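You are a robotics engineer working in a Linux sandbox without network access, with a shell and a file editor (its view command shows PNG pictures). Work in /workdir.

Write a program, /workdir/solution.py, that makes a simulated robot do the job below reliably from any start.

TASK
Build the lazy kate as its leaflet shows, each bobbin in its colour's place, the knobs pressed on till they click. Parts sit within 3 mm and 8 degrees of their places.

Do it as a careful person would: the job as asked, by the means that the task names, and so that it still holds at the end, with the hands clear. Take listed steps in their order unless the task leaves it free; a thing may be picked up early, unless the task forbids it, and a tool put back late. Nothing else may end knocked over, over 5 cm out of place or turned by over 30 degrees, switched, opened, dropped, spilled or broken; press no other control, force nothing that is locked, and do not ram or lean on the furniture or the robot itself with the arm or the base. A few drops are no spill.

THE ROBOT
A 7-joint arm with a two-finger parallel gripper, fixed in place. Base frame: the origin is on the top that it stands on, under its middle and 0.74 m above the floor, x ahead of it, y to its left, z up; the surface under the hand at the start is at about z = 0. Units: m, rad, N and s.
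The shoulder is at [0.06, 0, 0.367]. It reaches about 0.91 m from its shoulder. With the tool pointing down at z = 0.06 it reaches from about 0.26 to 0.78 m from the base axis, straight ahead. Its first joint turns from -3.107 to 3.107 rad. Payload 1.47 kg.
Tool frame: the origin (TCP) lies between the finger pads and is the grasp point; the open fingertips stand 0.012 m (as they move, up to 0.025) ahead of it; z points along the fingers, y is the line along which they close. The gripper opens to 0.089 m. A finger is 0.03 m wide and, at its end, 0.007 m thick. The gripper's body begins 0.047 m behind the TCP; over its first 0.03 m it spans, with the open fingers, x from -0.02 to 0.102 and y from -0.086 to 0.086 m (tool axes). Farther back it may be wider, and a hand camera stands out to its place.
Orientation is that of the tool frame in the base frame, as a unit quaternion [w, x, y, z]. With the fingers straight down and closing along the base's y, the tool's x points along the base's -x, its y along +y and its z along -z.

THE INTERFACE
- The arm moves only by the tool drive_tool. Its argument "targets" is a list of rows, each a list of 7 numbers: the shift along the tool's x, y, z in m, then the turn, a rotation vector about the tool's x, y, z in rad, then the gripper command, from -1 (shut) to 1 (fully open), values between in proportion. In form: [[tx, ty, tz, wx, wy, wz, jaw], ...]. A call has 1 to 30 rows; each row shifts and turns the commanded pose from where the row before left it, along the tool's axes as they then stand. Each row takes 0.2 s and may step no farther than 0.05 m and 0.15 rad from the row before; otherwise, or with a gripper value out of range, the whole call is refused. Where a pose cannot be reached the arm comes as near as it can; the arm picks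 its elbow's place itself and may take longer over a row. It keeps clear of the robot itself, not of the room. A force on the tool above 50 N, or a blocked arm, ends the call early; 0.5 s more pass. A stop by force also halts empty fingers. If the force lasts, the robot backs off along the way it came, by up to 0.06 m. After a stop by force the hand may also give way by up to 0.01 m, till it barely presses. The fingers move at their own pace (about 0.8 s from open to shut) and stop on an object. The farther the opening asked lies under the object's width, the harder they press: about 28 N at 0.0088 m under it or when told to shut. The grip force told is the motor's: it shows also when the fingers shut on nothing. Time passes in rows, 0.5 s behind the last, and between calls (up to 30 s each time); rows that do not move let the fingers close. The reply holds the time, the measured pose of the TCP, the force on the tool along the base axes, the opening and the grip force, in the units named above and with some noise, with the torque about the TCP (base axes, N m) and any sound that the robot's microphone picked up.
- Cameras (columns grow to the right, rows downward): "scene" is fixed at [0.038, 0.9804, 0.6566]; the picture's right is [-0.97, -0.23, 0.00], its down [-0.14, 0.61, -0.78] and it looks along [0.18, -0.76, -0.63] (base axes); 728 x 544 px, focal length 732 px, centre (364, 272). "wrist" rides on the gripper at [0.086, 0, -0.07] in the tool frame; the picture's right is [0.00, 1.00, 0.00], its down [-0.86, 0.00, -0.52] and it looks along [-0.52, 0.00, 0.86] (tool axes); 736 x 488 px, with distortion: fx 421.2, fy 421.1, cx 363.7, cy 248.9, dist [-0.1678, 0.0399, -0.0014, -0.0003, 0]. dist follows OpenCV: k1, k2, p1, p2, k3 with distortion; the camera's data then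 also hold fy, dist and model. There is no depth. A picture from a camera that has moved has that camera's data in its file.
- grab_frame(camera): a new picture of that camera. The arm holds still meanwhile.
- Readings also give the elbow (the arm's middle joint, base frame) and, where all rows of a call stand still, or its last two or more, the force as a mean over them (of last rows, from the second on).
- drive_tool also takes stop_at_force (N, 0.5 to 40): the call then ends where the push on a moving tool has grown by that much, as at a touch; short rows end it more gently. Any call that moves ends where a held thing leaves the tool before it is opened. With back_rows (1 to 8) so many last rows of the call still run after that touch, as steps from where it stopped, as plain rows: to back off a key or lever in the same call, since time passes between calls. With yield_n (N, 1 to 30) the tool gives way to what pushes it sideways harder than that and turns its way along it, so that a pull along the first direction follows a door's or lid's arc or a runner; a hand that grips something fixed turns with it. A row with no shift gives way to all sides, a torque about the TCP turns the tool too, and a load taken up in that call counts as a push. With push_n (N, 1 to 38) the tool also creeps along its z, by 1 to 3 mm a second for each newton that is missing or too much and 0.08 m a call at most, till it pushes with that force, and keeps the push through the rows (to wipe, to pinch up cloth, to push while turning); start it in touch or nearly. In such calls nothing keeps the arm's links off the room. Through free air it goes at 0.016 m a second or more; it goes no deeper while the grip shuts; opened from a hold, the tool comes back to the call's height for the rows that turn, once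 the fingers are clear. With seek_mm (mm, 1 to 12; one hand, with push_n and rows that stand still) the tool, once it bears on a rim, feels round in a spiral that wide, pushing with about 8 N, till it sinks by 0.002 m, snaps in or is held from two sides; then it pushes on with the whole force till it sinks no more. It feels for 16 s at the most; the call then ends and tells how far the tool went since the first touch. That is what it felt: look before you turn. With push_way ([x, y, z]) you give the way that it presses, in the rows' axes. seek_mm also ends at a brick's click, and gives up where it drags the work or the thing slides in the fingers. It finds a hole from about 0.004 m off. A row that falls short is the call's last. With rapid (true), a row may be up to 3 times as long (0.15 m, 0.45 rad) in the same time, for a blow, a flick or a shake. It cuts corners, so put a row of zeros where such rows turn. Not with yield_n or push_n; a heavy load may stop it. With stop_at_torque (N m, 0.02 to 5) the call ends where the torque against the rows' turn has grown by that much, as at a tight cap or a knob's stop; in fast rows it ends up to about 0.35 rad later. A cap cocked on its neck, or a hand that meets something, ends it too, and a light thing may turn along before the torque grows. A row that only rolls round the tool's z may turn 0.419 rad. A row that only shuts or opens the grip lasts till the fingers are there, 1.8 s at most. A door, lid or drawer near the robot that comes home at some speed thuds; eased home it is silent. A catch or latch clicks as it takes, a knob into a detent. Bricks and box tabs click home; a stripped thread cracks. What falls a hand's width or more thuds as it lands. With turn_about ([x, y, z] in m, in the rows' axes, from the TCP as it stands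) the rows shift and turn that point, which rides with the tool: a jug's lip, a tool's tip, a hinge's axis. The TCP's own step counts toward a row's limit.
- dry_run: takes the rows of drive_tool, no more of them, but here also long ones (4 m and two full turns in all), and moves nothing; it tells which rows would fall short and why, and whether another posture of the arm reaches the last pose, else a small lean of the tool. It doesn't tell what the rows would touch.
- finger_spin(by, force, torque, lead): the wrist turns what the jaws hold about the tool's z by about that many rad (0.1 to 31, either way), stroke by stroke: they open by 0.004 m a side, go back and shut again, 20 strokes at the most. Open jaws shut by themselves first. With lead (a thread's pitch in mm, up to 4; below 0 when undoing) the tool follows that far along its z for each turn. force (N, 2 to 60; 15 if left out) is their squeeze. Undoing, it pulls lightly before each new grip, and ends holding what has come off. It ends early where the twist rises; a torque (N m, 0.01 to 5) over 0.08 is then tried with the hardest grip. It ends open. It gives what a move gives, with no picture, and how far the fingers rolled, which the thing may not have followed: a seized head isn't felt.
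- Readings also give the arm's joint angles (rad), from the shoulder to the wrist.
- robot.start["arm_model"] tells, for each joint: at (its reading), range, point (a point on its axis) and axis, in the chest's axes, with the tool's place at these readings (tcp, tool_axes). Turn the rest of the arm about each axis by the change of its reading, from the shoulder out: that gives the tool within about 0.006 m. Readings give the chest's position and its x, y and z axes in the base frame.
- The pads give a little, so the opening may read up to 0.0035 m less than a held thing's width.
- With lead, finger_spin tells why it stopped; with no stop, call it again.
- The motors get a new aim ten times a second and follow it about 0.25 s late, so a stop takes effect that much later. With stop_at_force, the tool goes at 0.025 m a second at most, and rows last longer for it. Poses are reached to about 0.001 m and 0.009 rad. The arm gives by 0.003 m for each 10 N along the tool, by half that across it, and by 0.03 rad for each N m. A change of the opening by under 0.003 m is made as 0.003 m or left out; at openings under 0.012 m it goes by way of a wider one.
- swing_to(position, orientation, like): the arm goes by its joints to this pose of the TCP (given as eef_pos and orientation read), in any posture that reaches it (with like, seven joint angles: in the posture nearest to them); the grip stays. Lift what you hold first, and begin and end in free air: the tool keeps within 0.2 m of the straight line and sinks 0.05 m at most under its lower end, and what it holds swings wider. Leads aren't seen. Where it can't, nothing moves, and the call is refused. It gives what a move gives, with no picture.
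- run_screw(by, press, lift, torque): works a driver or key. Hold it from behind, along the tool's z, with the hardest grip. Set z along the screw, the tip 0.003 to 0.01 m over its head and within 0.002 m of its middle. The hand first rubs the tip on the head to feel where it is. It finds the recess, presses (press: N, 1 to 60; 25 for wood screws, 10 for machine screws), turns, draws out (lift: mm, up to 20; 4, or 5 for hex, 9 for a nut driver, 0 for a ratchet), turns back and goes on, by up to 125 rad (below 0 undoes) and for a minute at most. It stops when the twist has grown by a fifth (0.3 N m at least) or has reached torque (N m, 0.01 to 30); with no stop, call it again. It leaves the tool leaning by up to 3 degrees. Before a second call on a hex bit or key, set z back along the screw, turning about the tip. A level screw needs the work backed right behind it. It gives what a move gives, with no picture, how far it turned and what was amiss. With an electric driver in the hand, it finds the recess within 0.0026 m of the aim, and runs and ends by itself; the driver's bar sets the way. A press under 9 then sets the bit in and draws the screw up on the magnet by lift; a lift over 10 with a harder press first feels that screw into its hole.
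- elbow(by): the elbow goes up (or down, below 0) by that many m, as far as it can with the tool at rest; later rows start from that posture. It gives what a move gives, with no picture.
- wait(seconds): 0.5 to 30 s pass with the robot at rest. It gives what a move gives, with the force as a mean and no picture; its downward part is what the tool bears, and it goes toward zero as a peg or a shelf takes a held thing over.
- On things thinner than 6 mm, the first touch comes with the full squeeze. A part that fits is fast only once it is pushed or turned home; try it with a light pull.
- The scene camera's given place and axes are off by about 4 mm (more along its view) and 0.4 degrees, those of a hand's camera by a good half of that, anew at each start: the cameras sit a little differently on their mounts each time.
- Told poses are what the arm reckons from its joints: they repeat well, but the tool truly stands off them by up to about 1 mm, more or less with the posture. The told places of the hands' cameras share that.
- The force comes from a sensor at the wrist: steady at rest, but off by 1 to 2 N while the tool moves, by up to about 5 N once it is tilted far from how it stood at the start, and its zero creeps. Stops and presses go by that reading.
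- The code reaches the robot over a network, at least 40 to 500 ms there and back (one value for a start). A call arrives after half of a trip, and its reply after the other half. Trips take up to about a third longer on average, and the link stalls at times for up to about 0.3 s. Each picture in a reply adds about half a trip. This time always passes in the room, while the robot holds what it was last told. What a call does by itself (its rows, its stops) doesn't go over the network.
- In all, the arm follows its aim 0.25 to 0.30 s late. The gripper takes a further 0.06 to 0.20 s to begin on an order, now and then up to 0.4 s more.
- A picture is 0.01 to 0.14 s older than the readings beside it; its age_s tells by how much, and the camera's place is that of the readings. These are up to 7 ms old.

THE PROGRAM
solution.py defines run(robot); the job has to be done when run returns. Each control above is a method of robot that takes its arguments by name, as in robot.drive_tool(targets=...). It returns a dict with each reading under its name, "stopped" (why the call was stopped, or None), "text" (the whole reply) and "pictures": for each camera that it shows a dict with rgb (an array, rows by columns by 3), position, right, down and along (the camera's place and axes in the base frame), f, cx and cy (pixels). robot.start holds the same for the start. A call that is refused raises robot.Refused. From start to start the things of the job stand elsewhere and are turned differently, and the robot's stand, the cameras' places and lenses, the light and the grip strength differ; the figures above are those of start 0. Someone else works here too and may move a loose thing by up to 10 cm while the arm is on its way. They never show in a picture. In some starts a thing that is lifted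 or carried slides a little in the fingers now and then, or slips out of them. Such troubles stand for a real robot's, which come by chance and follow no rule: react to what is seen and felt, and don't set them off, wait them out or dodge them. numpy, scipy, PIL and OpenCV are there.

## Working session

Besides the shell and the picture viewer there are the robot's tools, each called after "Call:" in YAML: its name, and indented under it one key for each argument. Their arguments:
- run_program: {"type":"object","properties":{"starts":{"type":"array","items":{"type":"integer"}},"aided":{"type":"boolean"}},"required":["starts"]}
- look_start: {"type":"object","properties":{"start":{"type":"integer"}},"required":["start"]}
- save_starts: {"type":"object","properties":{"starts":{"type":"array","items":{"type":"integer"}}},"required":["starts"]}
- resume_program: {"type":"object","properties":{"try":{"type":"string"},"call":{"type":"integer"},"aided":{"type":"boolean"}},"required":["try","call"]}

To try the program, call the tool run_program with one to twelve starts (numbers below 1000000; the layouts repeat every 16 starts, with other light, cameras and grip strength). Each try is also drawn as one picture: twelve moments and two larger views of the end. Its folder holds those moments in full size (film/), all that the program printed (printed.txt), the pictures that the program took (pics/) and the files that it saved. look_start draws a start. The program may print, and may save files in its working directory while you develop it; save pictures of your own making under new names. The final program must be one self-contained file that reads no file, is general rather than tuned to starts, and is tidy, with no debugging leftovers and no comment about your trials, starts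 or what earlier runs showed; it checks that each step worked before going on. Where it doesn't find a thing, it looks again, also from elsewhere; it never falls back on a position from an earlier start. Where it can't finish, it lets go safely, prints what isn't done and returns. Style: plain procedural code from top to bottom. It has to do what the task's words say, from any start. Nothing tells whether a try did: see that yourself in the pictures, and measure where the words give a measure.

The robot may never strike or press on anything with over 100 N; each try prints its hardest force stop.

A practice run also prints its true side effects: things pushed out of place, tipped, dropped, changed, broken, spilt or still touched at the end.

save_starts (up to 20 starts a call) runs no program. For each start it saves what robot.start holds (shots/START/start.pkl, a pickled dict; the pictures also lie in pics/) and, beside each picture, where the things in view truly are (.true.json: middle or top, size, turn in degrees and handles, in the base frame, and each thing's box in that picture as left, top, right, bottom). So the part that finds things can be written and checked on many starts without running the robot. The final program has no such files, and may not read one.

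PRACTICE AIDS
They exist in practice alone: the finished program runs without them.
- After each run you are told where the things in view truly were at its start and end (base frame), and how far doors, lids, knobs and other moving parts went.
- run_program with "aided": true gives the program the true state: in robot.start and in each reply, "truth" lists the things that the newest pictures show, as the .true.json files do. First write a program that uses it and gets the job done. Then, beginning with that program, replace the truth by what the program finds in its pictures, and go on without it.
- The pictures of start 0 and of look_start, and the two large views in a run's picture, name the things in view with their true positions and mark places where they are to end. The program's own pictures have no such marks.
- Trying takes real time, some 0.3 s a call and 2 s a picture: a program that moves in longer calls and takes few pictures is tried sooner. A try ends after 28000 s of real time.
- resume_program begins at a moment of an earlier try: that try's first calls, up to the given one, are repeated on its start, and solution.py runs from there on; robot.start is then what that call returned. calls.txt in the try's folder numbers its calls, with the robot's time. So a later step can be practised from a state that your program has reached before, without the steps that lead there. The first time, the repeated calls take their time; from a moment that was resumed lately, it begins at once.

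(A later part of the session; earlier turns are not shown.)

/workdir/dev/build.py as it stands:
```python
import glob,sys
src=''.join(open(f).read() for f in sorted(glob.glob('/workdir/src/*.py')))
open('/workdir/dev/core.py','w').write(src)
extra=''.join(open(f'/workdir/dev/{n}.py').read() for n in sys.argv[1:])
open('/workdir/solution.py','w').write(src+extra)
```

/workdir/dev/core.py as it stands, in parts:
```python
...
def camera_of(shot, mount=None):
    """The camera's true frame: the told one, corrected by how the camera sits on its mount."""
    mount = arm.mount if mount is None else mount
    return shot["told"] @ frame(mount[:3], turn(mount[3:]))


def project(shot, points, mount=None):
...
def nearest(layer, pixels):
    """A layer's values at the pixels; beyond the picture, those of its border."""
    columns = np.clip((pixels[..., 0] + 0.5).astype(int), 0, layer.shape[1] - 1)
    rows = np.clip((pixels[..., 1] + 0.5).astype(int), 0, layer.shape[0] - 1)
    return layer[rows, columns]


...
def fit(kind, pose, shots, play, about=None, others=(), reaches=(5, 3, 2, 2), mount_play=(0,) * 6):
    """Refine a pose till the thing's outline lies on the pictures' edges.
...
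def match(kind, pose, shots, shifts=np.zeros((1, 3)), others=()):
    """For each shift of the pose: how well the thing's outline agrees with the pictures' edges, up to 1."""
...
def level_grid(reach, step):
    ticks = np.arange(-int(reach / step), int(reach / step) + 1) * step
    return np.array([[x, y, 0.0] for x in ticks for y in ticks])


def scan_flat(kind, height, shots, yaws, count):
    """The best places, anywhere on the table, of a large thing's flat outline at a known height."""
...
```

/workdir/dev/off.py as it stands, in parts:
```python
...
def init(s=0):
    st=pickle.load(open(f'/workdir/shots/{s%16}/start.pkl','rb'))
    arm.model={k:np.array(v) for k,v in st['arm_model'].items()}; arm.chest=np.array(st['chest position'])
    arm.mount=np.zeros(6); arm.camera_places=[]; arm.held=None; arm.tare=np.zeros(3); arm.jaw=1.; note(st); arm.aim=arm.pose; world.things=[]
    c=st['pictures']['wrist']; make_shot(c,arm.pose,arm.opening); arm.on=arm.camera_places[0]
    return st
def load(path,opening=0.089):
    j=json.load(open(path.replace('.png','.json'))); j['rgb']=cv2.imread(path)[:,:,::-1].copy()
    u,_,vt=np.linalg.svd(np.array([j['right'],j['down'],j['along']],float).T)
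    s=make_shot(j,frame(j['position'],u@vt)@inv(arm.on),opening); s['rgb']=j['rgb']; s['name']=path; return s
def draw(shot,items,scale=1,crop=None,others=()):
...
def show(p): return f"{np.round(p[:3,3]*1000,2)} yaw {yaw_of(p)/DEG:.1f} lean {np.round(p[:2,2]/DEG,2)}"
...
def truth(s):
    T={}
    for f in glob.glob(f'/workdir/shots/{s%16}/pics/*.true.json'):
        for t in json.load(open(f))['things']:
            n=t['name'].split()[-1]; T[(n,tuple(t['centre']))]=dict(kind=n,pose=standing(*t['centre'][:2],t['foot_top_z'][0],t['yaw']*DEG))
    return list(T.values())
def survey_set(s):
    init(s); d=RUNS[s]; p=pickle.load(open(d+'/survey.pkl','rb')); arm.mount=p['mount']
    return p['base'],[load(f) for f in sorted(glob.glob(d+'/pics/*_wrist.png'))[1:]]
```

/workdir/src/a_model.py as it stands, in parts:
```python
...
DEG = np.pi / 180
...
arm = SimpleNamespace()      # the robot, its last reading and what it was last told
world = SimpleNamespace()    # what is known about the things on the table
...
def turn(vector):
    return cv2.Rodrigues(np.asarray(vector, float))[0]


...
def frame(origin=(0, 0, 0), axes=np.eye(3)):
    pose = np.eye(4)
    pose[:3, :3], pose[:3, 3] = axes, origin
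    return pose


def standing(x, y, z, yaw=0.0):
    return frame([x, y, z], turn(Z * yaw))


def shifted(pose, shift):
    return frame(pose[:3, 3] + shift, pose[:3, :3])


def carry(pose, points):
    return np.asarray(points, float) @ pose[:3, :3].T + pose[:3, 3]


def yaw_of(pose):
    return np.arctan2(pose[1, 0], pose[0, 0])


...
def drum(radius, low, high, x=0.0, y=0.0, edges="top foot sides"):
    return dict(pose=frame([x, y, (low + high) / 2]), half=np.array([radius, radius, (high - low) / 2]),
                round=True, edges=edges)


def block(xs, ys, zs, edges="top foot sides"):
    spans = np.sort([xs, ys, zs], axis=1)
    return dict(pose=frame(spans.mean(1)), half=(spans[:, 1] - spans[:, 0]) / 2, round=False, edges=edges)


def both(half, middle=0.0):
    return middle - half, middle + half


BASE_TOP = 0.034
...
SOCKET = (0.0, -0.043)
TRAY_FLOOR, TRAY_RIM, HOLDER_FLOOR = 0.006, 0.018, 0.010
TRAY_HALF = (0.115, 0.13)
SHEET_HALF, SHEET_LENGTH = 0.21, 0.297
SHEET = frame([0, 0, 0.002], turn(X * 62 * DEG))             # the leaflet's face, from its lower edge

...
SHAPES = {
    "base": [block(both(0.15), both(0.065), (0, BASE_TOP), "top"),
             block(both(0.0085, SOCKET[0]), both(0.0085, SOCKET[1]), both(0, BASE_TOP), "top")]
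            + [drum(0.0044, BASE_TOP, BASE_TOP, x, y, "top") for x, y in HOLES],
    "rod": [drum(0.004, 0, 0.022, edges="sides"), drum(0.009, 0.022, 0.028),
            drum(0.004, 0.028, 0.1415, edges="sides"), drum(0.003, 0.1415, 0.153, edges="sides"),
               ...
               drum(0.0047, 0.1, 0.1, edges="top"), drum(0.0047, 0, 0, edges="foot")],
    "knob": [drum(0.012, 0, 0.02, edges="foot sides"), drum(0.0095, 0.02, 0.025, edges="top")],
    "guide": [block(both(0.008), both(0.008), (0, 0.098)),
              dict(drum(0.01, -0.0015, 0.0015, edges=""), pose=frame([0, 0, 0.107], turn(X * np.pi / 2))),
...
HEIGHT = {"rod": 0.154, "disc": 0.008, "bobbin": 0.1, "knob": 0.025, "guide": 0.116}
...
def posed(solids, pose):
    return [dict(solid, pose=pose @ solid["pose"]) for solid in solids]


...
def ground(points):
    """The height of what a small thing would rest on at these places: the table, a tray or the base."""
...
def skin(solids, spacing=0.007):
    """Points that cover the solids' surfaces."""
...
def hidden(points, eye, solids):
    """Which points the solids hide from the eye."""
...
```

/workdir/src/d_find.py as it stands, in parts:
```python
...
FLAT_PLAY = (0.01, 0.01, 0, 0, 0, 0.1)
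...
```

View /workdir/dev/a.png

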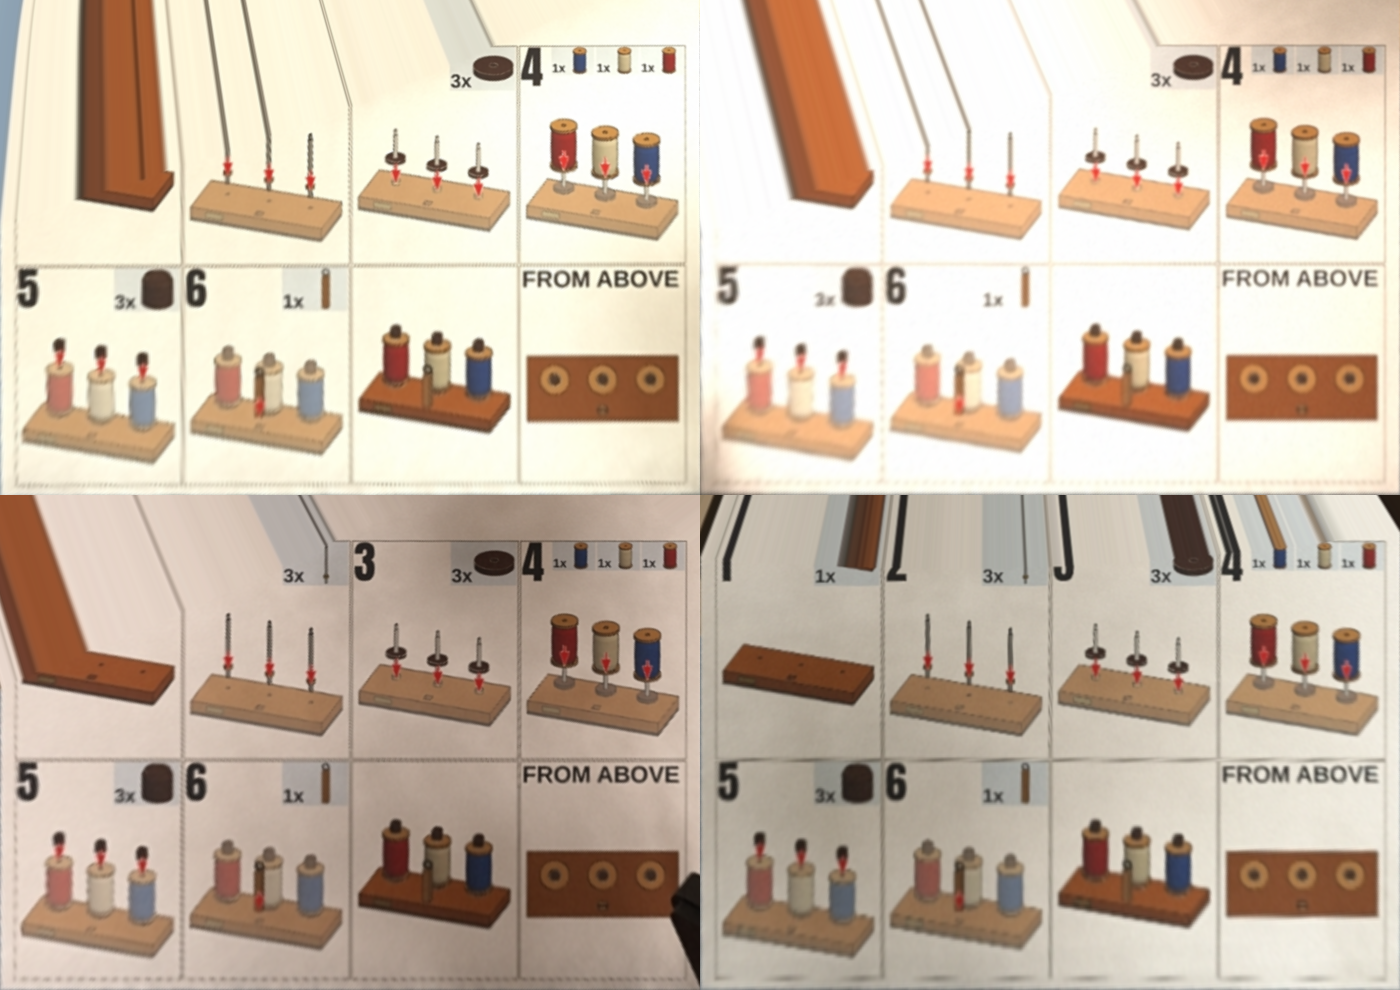

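```bash
cd /workdir && python3 - <<'E'
p='src/a_model.py'; s=open(p).read()
s=s.replace("0.006, 0.018, 0.010","0.006, 0.016, 0.010").replace("frame([0, 0, 0.002], turn(X * 62 * DEG))","frame([0, 0, 0.006], turn(X * 60 * DEG))")
s=s.replace('''    "knob": [drum(0.012, 0, 0.02, edges="foot sides"), drum(0.0095, 0.02, 0.025, edges="top")],''','''    "knob": [drum(0.012, 0, 0.0185, edges="foot sides"), drum(0.01, 0.0185, 0.0235, edges="top")],''')
s=s.replace("block(both(0.008), both(0.008), (0, 0.098))","block(both(0.008), both(0.008), (0, 0.096))")
open(p,'w').write(s)
E
cat >> src/d_find.py <<'E'


def search(kind, poses, shots, centre, reach, step, count):
    """The best places within reach of the centre for a thing in one of the poses, resting on what is there."""
    tile = 21 * step
    shifts, found = level_grid(tile / 2, step), []
    for pose, corner in product(poses, level_grid(reach + tile / 2, tile)):
        middle = corner + [centre[0], centre[1], 0]
        if norm(corner) < reach + tile / 2:
            heights = ground(middle + shifts) * (kind in HEIGHT)
            scores = match(kind, shifted(pose, middle), shots, shifts + Z * heights[:, None])
            for _ in range(2):
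                best = scores.argmax()
                found.append((scores[best], shifted(pose, middle + shifts[best] + Z * heights[best])))
                scores[norm(shifts - shifts[best], axis=1) < 0.015] = -1
    places = []
    for _, pose in sorted(found, key=lambda entry: -entry[0]):
        if len(places) < count and all(norm(pose[:3, 3] - other[:3, 3]) > 0.012 for other in places):
            places.append(pose)
    return places


def colour_at(points, shots, solids=()):
    """The middle colour of those points that the pictures show; None if they show too few."""
    colours = [np.zeros((0, 3))]
    for shot in shots:
        pixels = project(shot, points)
        shown = (nearest(shot["clear"], pixels) > 0) & ~hidden(points, camera_of(shot)[:3, 3], solids)
        colours.append(nearest(shot["image"], pixels[shown]))
    colours = np.vstack(colours)
    return np.median(colours, axis=0) if len(colours) >= 8 else None
E
python3 dev/build.py gather; cat > dev/t8.py <<'E'
from off import *
for s in map(int,sys.argv[1:]):
    base,sh=survey_set(s); world.things=[dict(kind='base',pose=base)]; T=truth(s)
    t=time.process_time()
    ls=[sh[-1]]+sh[4:7]
    c=search('leaflet',[standing(0,0,0,yaw_of(base)+a*DEG) for a in range(-24,25,3)],ls,carry(base,[0,.18,0]),0.1,0.005,3)
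    c=[fit('leaflet',p,ls,FLAT_PLAY,reaches=(10,6,3,2)) for p in c]
    print(s,'leaflet',round(time.process_time()-t,1),[(round(match('leaflet',p,ls)[0],2),np.round((inv(base)@p)[:2,3],3).tolist()) for p in c])
    wood=colour_at(carry(base,level_grid(.04,.01)+Z*BASE_TOP),sh[4:7])
    for views,kinds in ((sh[7:10],('bobbin','guide')),(sh[10:13],('rod','disc','knob'))):
        t=time.process_time()
        f=scan_flat('tray',TRAY_RIM,views,np.arange(0,180,3)*DEG,3)
        c=[fit('tray',p,views,FLAT_PLAY,reaches=(6,4,2)) for _,p in f]
        print('  tray',round(time.process_time()-t,1),[(round(a,2),round(match('tray',p,views)[0],2),np.round((inv(base)@p)[:2,3],2).tolist()) for (a,_),p in zip(f,c)])
        tray=c[0]; world.things.append(dict(kind='tray',pose=tray))
        for kind in kinds:
            t=time.process_time()
            z=0.004 if kind in('rod','guide') else 0
            c=search(kind,[standing(0,0,z,yaw_of(tray))],views,tray[:3,3],0.25,0.002,7)
            out=[]
            for p in c:
                p=fit(kind,p,views,(.003,.003,0,0,0,0.1*(kind=='guide')),reaches=(3,2))
                d=min(norm(p[:2,3]-x['pose'][:2,3]) for x in T if x['kind']==kind)
                so=posed(SHAPES[kind],p); col=colour_at(skin(so[:2],0.004),views,so)
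                out.append(f"{match(kind,p,views)[0]:.2f}{'*' if d<.006 else ' '}"+(f"{np.round(col/wood.mean(),1)}" if col is not None and kind in('disc','knob') else ''))
            print('    ',kind,round(time.process_time()-t,1),' '.join(out))
E
cd dev; (python3 t8.py 0 2 3 4 > /tmp/a.txt & python3 t8.py 7 9 13 14 > /tmp/b.txt; wait); cat /tmp/a.txt /tmp/b.txt
```

```text
0 leaflet 2.7 [(np.float64(0.96), [-0.039, 0.181]), (np.float64(0.7), [-0.146, 0.167]), (np.float64(0.63), [0.068, 0.195])]
  tray 3.3 [(np.float64(0.8), np.float64(0.78), [-0.32, -0.04]), (np.float64(0.46), np.float64(0.35), [-0.37, 0.21]), (np.float64(0.4), np.float64(0.19), [-0.51, 0.2])]
     bobbin 2.8 0.83* 0.79* 0.79* 0.29  0.28  0.18  0.20 
     guide 2.3 0.39  0.36* 0.34  0.29  0.35  0.30  0.32 
  tray 2.8 [(np.float64(0.94), np.float64(0.95), [0.3, 0.08]), (np.float64(0.56), np.float64(0.46), [0.52, -0.2]), (np.float64(0.51), np.float64(0.58), [0.29, 0.32])]
     rod 2.3 0.58* 0.57* 0.57* 0.33  0.29  0.24  0.26 
     disc 1.6 0.91*[1.2 0.8 0.6] 0.90*[0.8 0.6 0.4] 0.92*[0.9 0.6 0.5] 0.35 [1.  0.6 0.3] 0.33 [1.8 1.7 1.5] 0.30 [1.8 1.7 1.5] 0.31 [1.3 1.  0.6]
     knob 1.3 0.92*[0.7 0.5 0.4] 0.91*[1.1 0.8 0.6] 0.78*[0.8 0.7 0.6] 0.49 [1.6 1.2 0.7] 0.40 [1.8 1.7 1.5] 0.37 [1.8 1.3 0.7] 0.36 [1.9 1.5 0.9]
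2 leaflet 2.9 [(np.float64(0.98), [-0.005, 0.196]), (np.float64(0.71), [0.205, 0.175]), (np.float64(0.67), [-0.113, 0.206])]
  tray 3.2 [(np.float64(0.94), np.float64(0.92), [-0.3, 0.06]), (np.float64(0.53), np.float64(0.49), [-0.34, 0.31]), (np.float64(0.49), np.float64(0.46), [-0.08, 0.07])]
     bobbin 2.6 0.76* 0.72* 0.71* 0.25  0.23  0.23  0.19 
     guide 2.2 0.38  0.38* 0.38  0.36  0.34  0.31  0.32 
  tray 2.7 [(np.float64(0.95), np.float64(0.96), [0.33, 0.01]), (np.float64(0.56), np.float64(0.41), [0.35, 0.26]), (np.float64(0.5), np.float64(0.5), [0.1, 0.05])]
     rod 2.3 0.57* 0.49* 0.58* 0.26  0.23  0.25  0.25 
     disc 1.8 0.94*[1.2 0.8 0.6] 0.92*[1.2 0.8 0.6] 0.92*[1.2 0.8 0.6] 0.22 [1.2 0.9 0.6] 0.35 [1.4 0.8 0.4] 0.23 [1.3 0.9 0.6] 0.29 [1.6 1.1 0.7]
     knob 1.3 0.86*[1.2 0.8 0.6] 0.86*[1.  0.7 0.5] 0.84*[1.1 0.8 0.5] 0.49 [2.  1.5 0.9] 0.42 [1.7 1.3 0.7] 0.36 [1.8 1.3 0.7] 0.34 [1.6 0.8 0.4]
3 leaflet 2.8 [(np.float64(0.92), [-0.014, 0.173]), (np.float64(0.66), [-0.122, 0.17]), (np.float64(0.65), [0.094, 0.175])]
  tray 3.1 [(np.float64(0.84), np.float64(0.84), [-0.32, 0.01]), (np.float64(0.48), np.float64(0.33), [-0.36, 0.26]), (np.float64(0.44), np.float64(0.32), [-0.04, 0.05])]
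     bobbin 2.7 0.76* 0.74* 0.71* 0.28  0.25  0.24  0.22 
     guide 2.5 0.26  0.33* 0.33  0.31  0.31  0.39  0.29 
  tray 2.6 [(np.float64(0.95), np.float64(0.96), [0.31, 0.01]), (np.float64(0.51), np.float64(0.32), [0.48, -0.27]), (np.float64(0.5), np.float64(0.32), [0.31, 0.26])]
     rod 2.2 0.55* 0.50* 0.43* 0.33  0.29  0.29  0.27 
     disc 1.9 0.89*[1.1 0.8 0.6] 0.89*[0.9 0.6 0.4] 0.88*[1.  0.7 0.5] 0.34 [0.9 0.6 0.4] 0.34 [1.1 0.8 0.5] 0.32 [1.1 0.8 0.5] 0.30 [1.2 0.9 0.6]
     knob 1.4 0.91*[0.8 0.5 0.4] 0.85*[0.8 0.5 0.4] 0.77*[0.8 0.7 0.6] 0.39 [1.8 1.4 0.8] 0.43 [0.8 0.4 0.2] 0.39 [1.8 1.3 0.7] 0.40 [1.7 1.2 0.6]
4 leaflet 2.6 [(np.float64(0.94), [0.021, 0.174]), (np.float64(0.73), [0.129, 0.167]), (np.float64(0.66), [-0.19, 0.188])]
  tray 3.3 [(np.float64(0.89), np.float64(0.88), [-0.31, 0.02]), (np.float64(0.52), np.float64(0.39), [-0.32, 0.28]), (np.float64(0.44), np.float64(0.58), [-0.72, -0.08])]
     bobbin 2.6 0.82* 0.80* 0.75* 0.29  0.26  0.23  0.23 
     guide 2.5 0.49* 0.38  0.38  0.37  0.28  0.27  0.32 
  tray 3.3 [(np.float64(0.95), np.float64(0.96), [0.32, 0.0]), (np.float64(0.54), np.float64(0.53), [0.35, 0.25]), (np.float64(0.44), np.float64(0.44), [0.08, 0.05])]
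     rod 2.4 0.63* 0.62* 0.57* 0.29  0.28  0.26  0.24 
     disc 1.9 0.94*[1.1 0.8 0.6] 0.92*[1.1 0.7 0.6] 0.91*[1.1 0.7 0.6] 0.44 [1.1 0.8 0.6] 0.42 [1.1 0.8 0.6] 0.39 [1.1 0.8 0.6] 0.34 [1.4 0.7 0.3]
     knob 1.5 0.90*[0.8 0.6 0.4] 0.84*[0.7 0.6 0.5] 0.80*[0.7 0.5 0.4] 0.44 [1.8 1.3 0.8] 0.38 [2.1 1.6 1. ] 0.47 [1.8 1.3 0.7] 0.41 [1.7 1.3 0.7]
7 leaflet 2.7 [(np.float64(0.95), [-0.021, 0.176]), (np.float64(0.72), [-0.128, 0.166]), (np.float64(0.66), [0.087, 0.186])]
  tray 3.2 [(np.float64(0.91), np.float64(0.9), [-0.31, 0.0]), (np.float64(0.53), np.float64(0.47), [-0.37, 0.24]), (np.float64(0.49), np.float64(0.47), [-0.07, 0.05])]
     bobbin 2.8 0.81* 0.84* 0.75* 0.28  0.27  0.20  0.23 
     guide 2.2 0.30  0.35  0.33  0.30  0.33  0.29  0.29 
  tray 2.9 [(np.float64(0.93), np.float64(0.93), [0.33, 0.04]), (np.float64(0.51), np.float64(0.52), [0.1, 0.06]), (np.float64(0.5), np.float64(0.32), [0.31, 0.29])]
     rod 2.3 0.58* 0.54* 0.53* 0.30  0.25  0.27  0.24 
     disc 1.6 0.93*[1.4 0.9 0.7] 0.92*[1.4 1.  0.7] 0.89*[1.4 0.9 0.7] 0.32 [1.8 0.9 0.4] 0.31 [1.  0.8 0.7] 0.30 [3.3 3.  2.7] 0.32 [2.2 1.6 0.9]
     knob 1.4 0.91*[1.3 0.9 0.6] 0.87*[1.3 0.9 0.6] 0.82*[1.  0.7 0.5] 0.43 [2.5 1.7 0.9] 0.41 [2.6 1.9 1.1] 0.35 [2.4 1.7 1.1] 0.36 [2.5 1.8 1. ]
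9 leaflet 2.8 [(np.float64(0.93), [-0.063, 0.149]), (np.float64(0.72), [-0.171, 0.145]), (np.float64(0.68), [0.146, 0.158])]
  tray 3.2 [(np.float64(0.83), np.float64(0.83), [-0.29, -0.02]), (np.float64(0.48), np.float64(0.46), [-0.15, 0.25]), (np.float64(0.43), np.float64(0.54), [-0.71, -0.13])]
     bobbin 2.8 0.77* 0.78* 0.73* 0.27  0.24  0.25  0.24 
     guide 2.3 0.31  0.32  0.32  0.34  0.34  0.34  0.40*
  tray 3.1 [(np.float64(0.91), np.float64(0.92), [0.31, 0.03]), (np.float64(0.55), np.float64(0.38), [0.27, 0.28]), (np.float64(0.53), np.float64(0.48), [0.03, 0.04])]
     rod 2.2 0.52* 0.53* 0.52* 0.33  0.31  0.26  0.30 
     disc 1.7 0.92*[0.7 0.5 0.3] 0.84*[0.7 0.4 0.3] 0.85*[0.9 0.6 0.4] 0.36 [0.9 0.6 0.5] 0.31 [0.9 0.7 0.4] 0.29 [0.7 0.5 0.3] 0.30 [1.4 0.7 0.3]
     knob 1.3 0.89*[0.6 0.4 0.3] 0.76 [0.6 0.4 0.3] 0.74*[0.7 0.5 0.4] 0.45 [1.4 1.  0.5] 0.36 [1.4 0.9 0.5] 0.38 [1.7 1.3 0.7] 0.33 [1.4 1.3 1.2]
13 leaflet 2.6 [(np.float64(0.96), [-0.043, 0.172]), (np.float64(0.71), [-0.154, 0.165]), (np.float64(0.53), [0.064, 0.179])]
  tray 2.7 [(np.float64(0.9), np.float64(0.8), [-0.32, 0.01]), (np.float64(0.47), np.float64(0.48), [-0.39, 0.25]), (np.float64(0.45), np.float64(0.46), [-0.04, 0.05])]
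     bobbin 2.6 0.79* 0.72* 0.74* 0.29  0.25  0.22  0.24 
     guide 2.5 0.45* 0.38  0.32  0.33  0.25  0.32  0.31 
  tray 2.7 [(np.float64(0.91), np.float64(0.92), [0.29, 0.01]), (np.float64(0.65), np.float64(0.59), [0.28, 0.27]), (np.float64(0.47), np.float64(0.25), [0.45, 0.29])]
     rod 2.3 0.60* 0.54* 0.52* 0.29  0.31  0.30  0.31 
     disc 1.9 0.89*[0.6 0.4 0.3] 0.88*[0.8 0.5 0.4] 0.81*[0.5 0.3 0.2] 0.32 [0.8 0.5 0.3] 0.34 [1.4 0.7 0.3] 0.34 [2.1 1.9 1.8] 0.32 [1.1 0.8 0.5]
     knob 1.4 0.88*[0.5 0.3 0.2] 0.86*[0.6 0.4 0.2] 0.80*[0.4 0.3 0.2] 0.43 [1.3 0.9 0.5] 0.43 [1.2 0.8 0.5] 0.43 [1.2 0.8 0.5] 0.35 [2.  1.9 1.7]
14 leaflet 2.6 [(np.float64(0.94), [0.023, 0.185]), (np.float64(0.69), [0.129, 0.167]), (np.float64(0.66), [-0.083, 0.203])]
  tray 3.3 [(np.float64(0.92), np.float64(0.92), [-0.32, 0.07]), (np.float64(0.49), np.float64(0.52), [-0.29, 0.33]), (np.float64(0.46), np.float64(0.46), [-0.09, 0.07])]
     bobbin 2.6 0.83* 0.80* 0.78* 0.25  0.28  0.23  0.27 
     guide 2.3 0.40* 0.37  0.35  0.36  0.30  0.29  0.33 
  tray 3.4 [(np.float64(0.97), np.float64(0.97), [0.31, -0.03]), (np.float64(0.63), np.float64(0.49), [0.38, 0.21]), (np.float64(0.45), np.float64(0.43), [0.09, 0.04])]
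     rod 2.4 0.67* 0.51* 0.61* 0.28  0.27  0.27  0.27 
     disc 1.8 0.90*[1.  0.7 0.5] 0.90*[1.  0.7 0.5] 0.88*[0.9 0.6 0.5] 0.35 [1.6 1.2 0.8] 0.37 [1.5 1.1 0.7] 0.37 [1.3 1.  0.6] 0.32 [1.9 1.4 0.8]
     knob 1.5 0.93*[0.8 0.6 0.4] 0.92*[0.9 0.7 0.5] 0.81*[0.7 0.5 0.4] 0.45 [1.8 1.4 0.9] 0.43 [1.8 1.3 0.8] 0.43 [1.7 1.3 0.8] 0.37 [1.4 0.8 0.4]
```

```bash
cd /workdir/dev && cat > t9.py <<'E'
from off import *
init(0); arm.mount=np.load('mount0.npy')
Q='/workdir/runs/003_start0/pics/%03d_wrist.png'; W='/workdir/runs/006_start0/pics/%03d_wrist.png'
import os
g=standing(.336,.609,.01,-78*DEG)
sh=[load(f) for f in [Q%41,Q%43,W%15,W%17,W%20] if os.path.exists(f)]
sh=[s for s in sh if nearest(s['clear'],project(s,carry(g,[[0,0,.05]])))[0]]
h=standing(.336,.609,0,-78*DEG)
g=fit('guide',g,sh,(.003,.003,0.003,0,0,.05),others=posed(SHAPES['holder'],h)); print(show(g),[match('guide',g,[s],others=posed(SHAPES['holder'],h)) for s in sh])
h=fit('holder',h,sh,(.003,.003,0.003,0,0,.05),others=posed(SHAPES['guide'],g)); print(show(h))
ims=[]
for s in sh:
    d=norm(camera_of(s)[:3,3]-carry(g,[0,0,.06])); sc=min(5,d*14)
    ims.append(draw(s,[('guide',g),('holder',h)],sc,480))
base,s2=survey_set(7); g=standing(.326,.475,.01,-90*DEG)
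for s in s2[7:10]: ims.append(draw(s,[('guide',g)],5,480))
tile(ims,4)
E
python3 t9.py
```

```text
[335.56 608.87   9.63] yaw -77.2 lean [0. 0.] [array([0.70569982]), array([0.6172201]), array([0.72438267]), array([0.88102957]), array([0.71259033])]
[3.3538e+02 6.0872e+02 1.7000e-01] yaw -77.6 lean [0. 0.]
```

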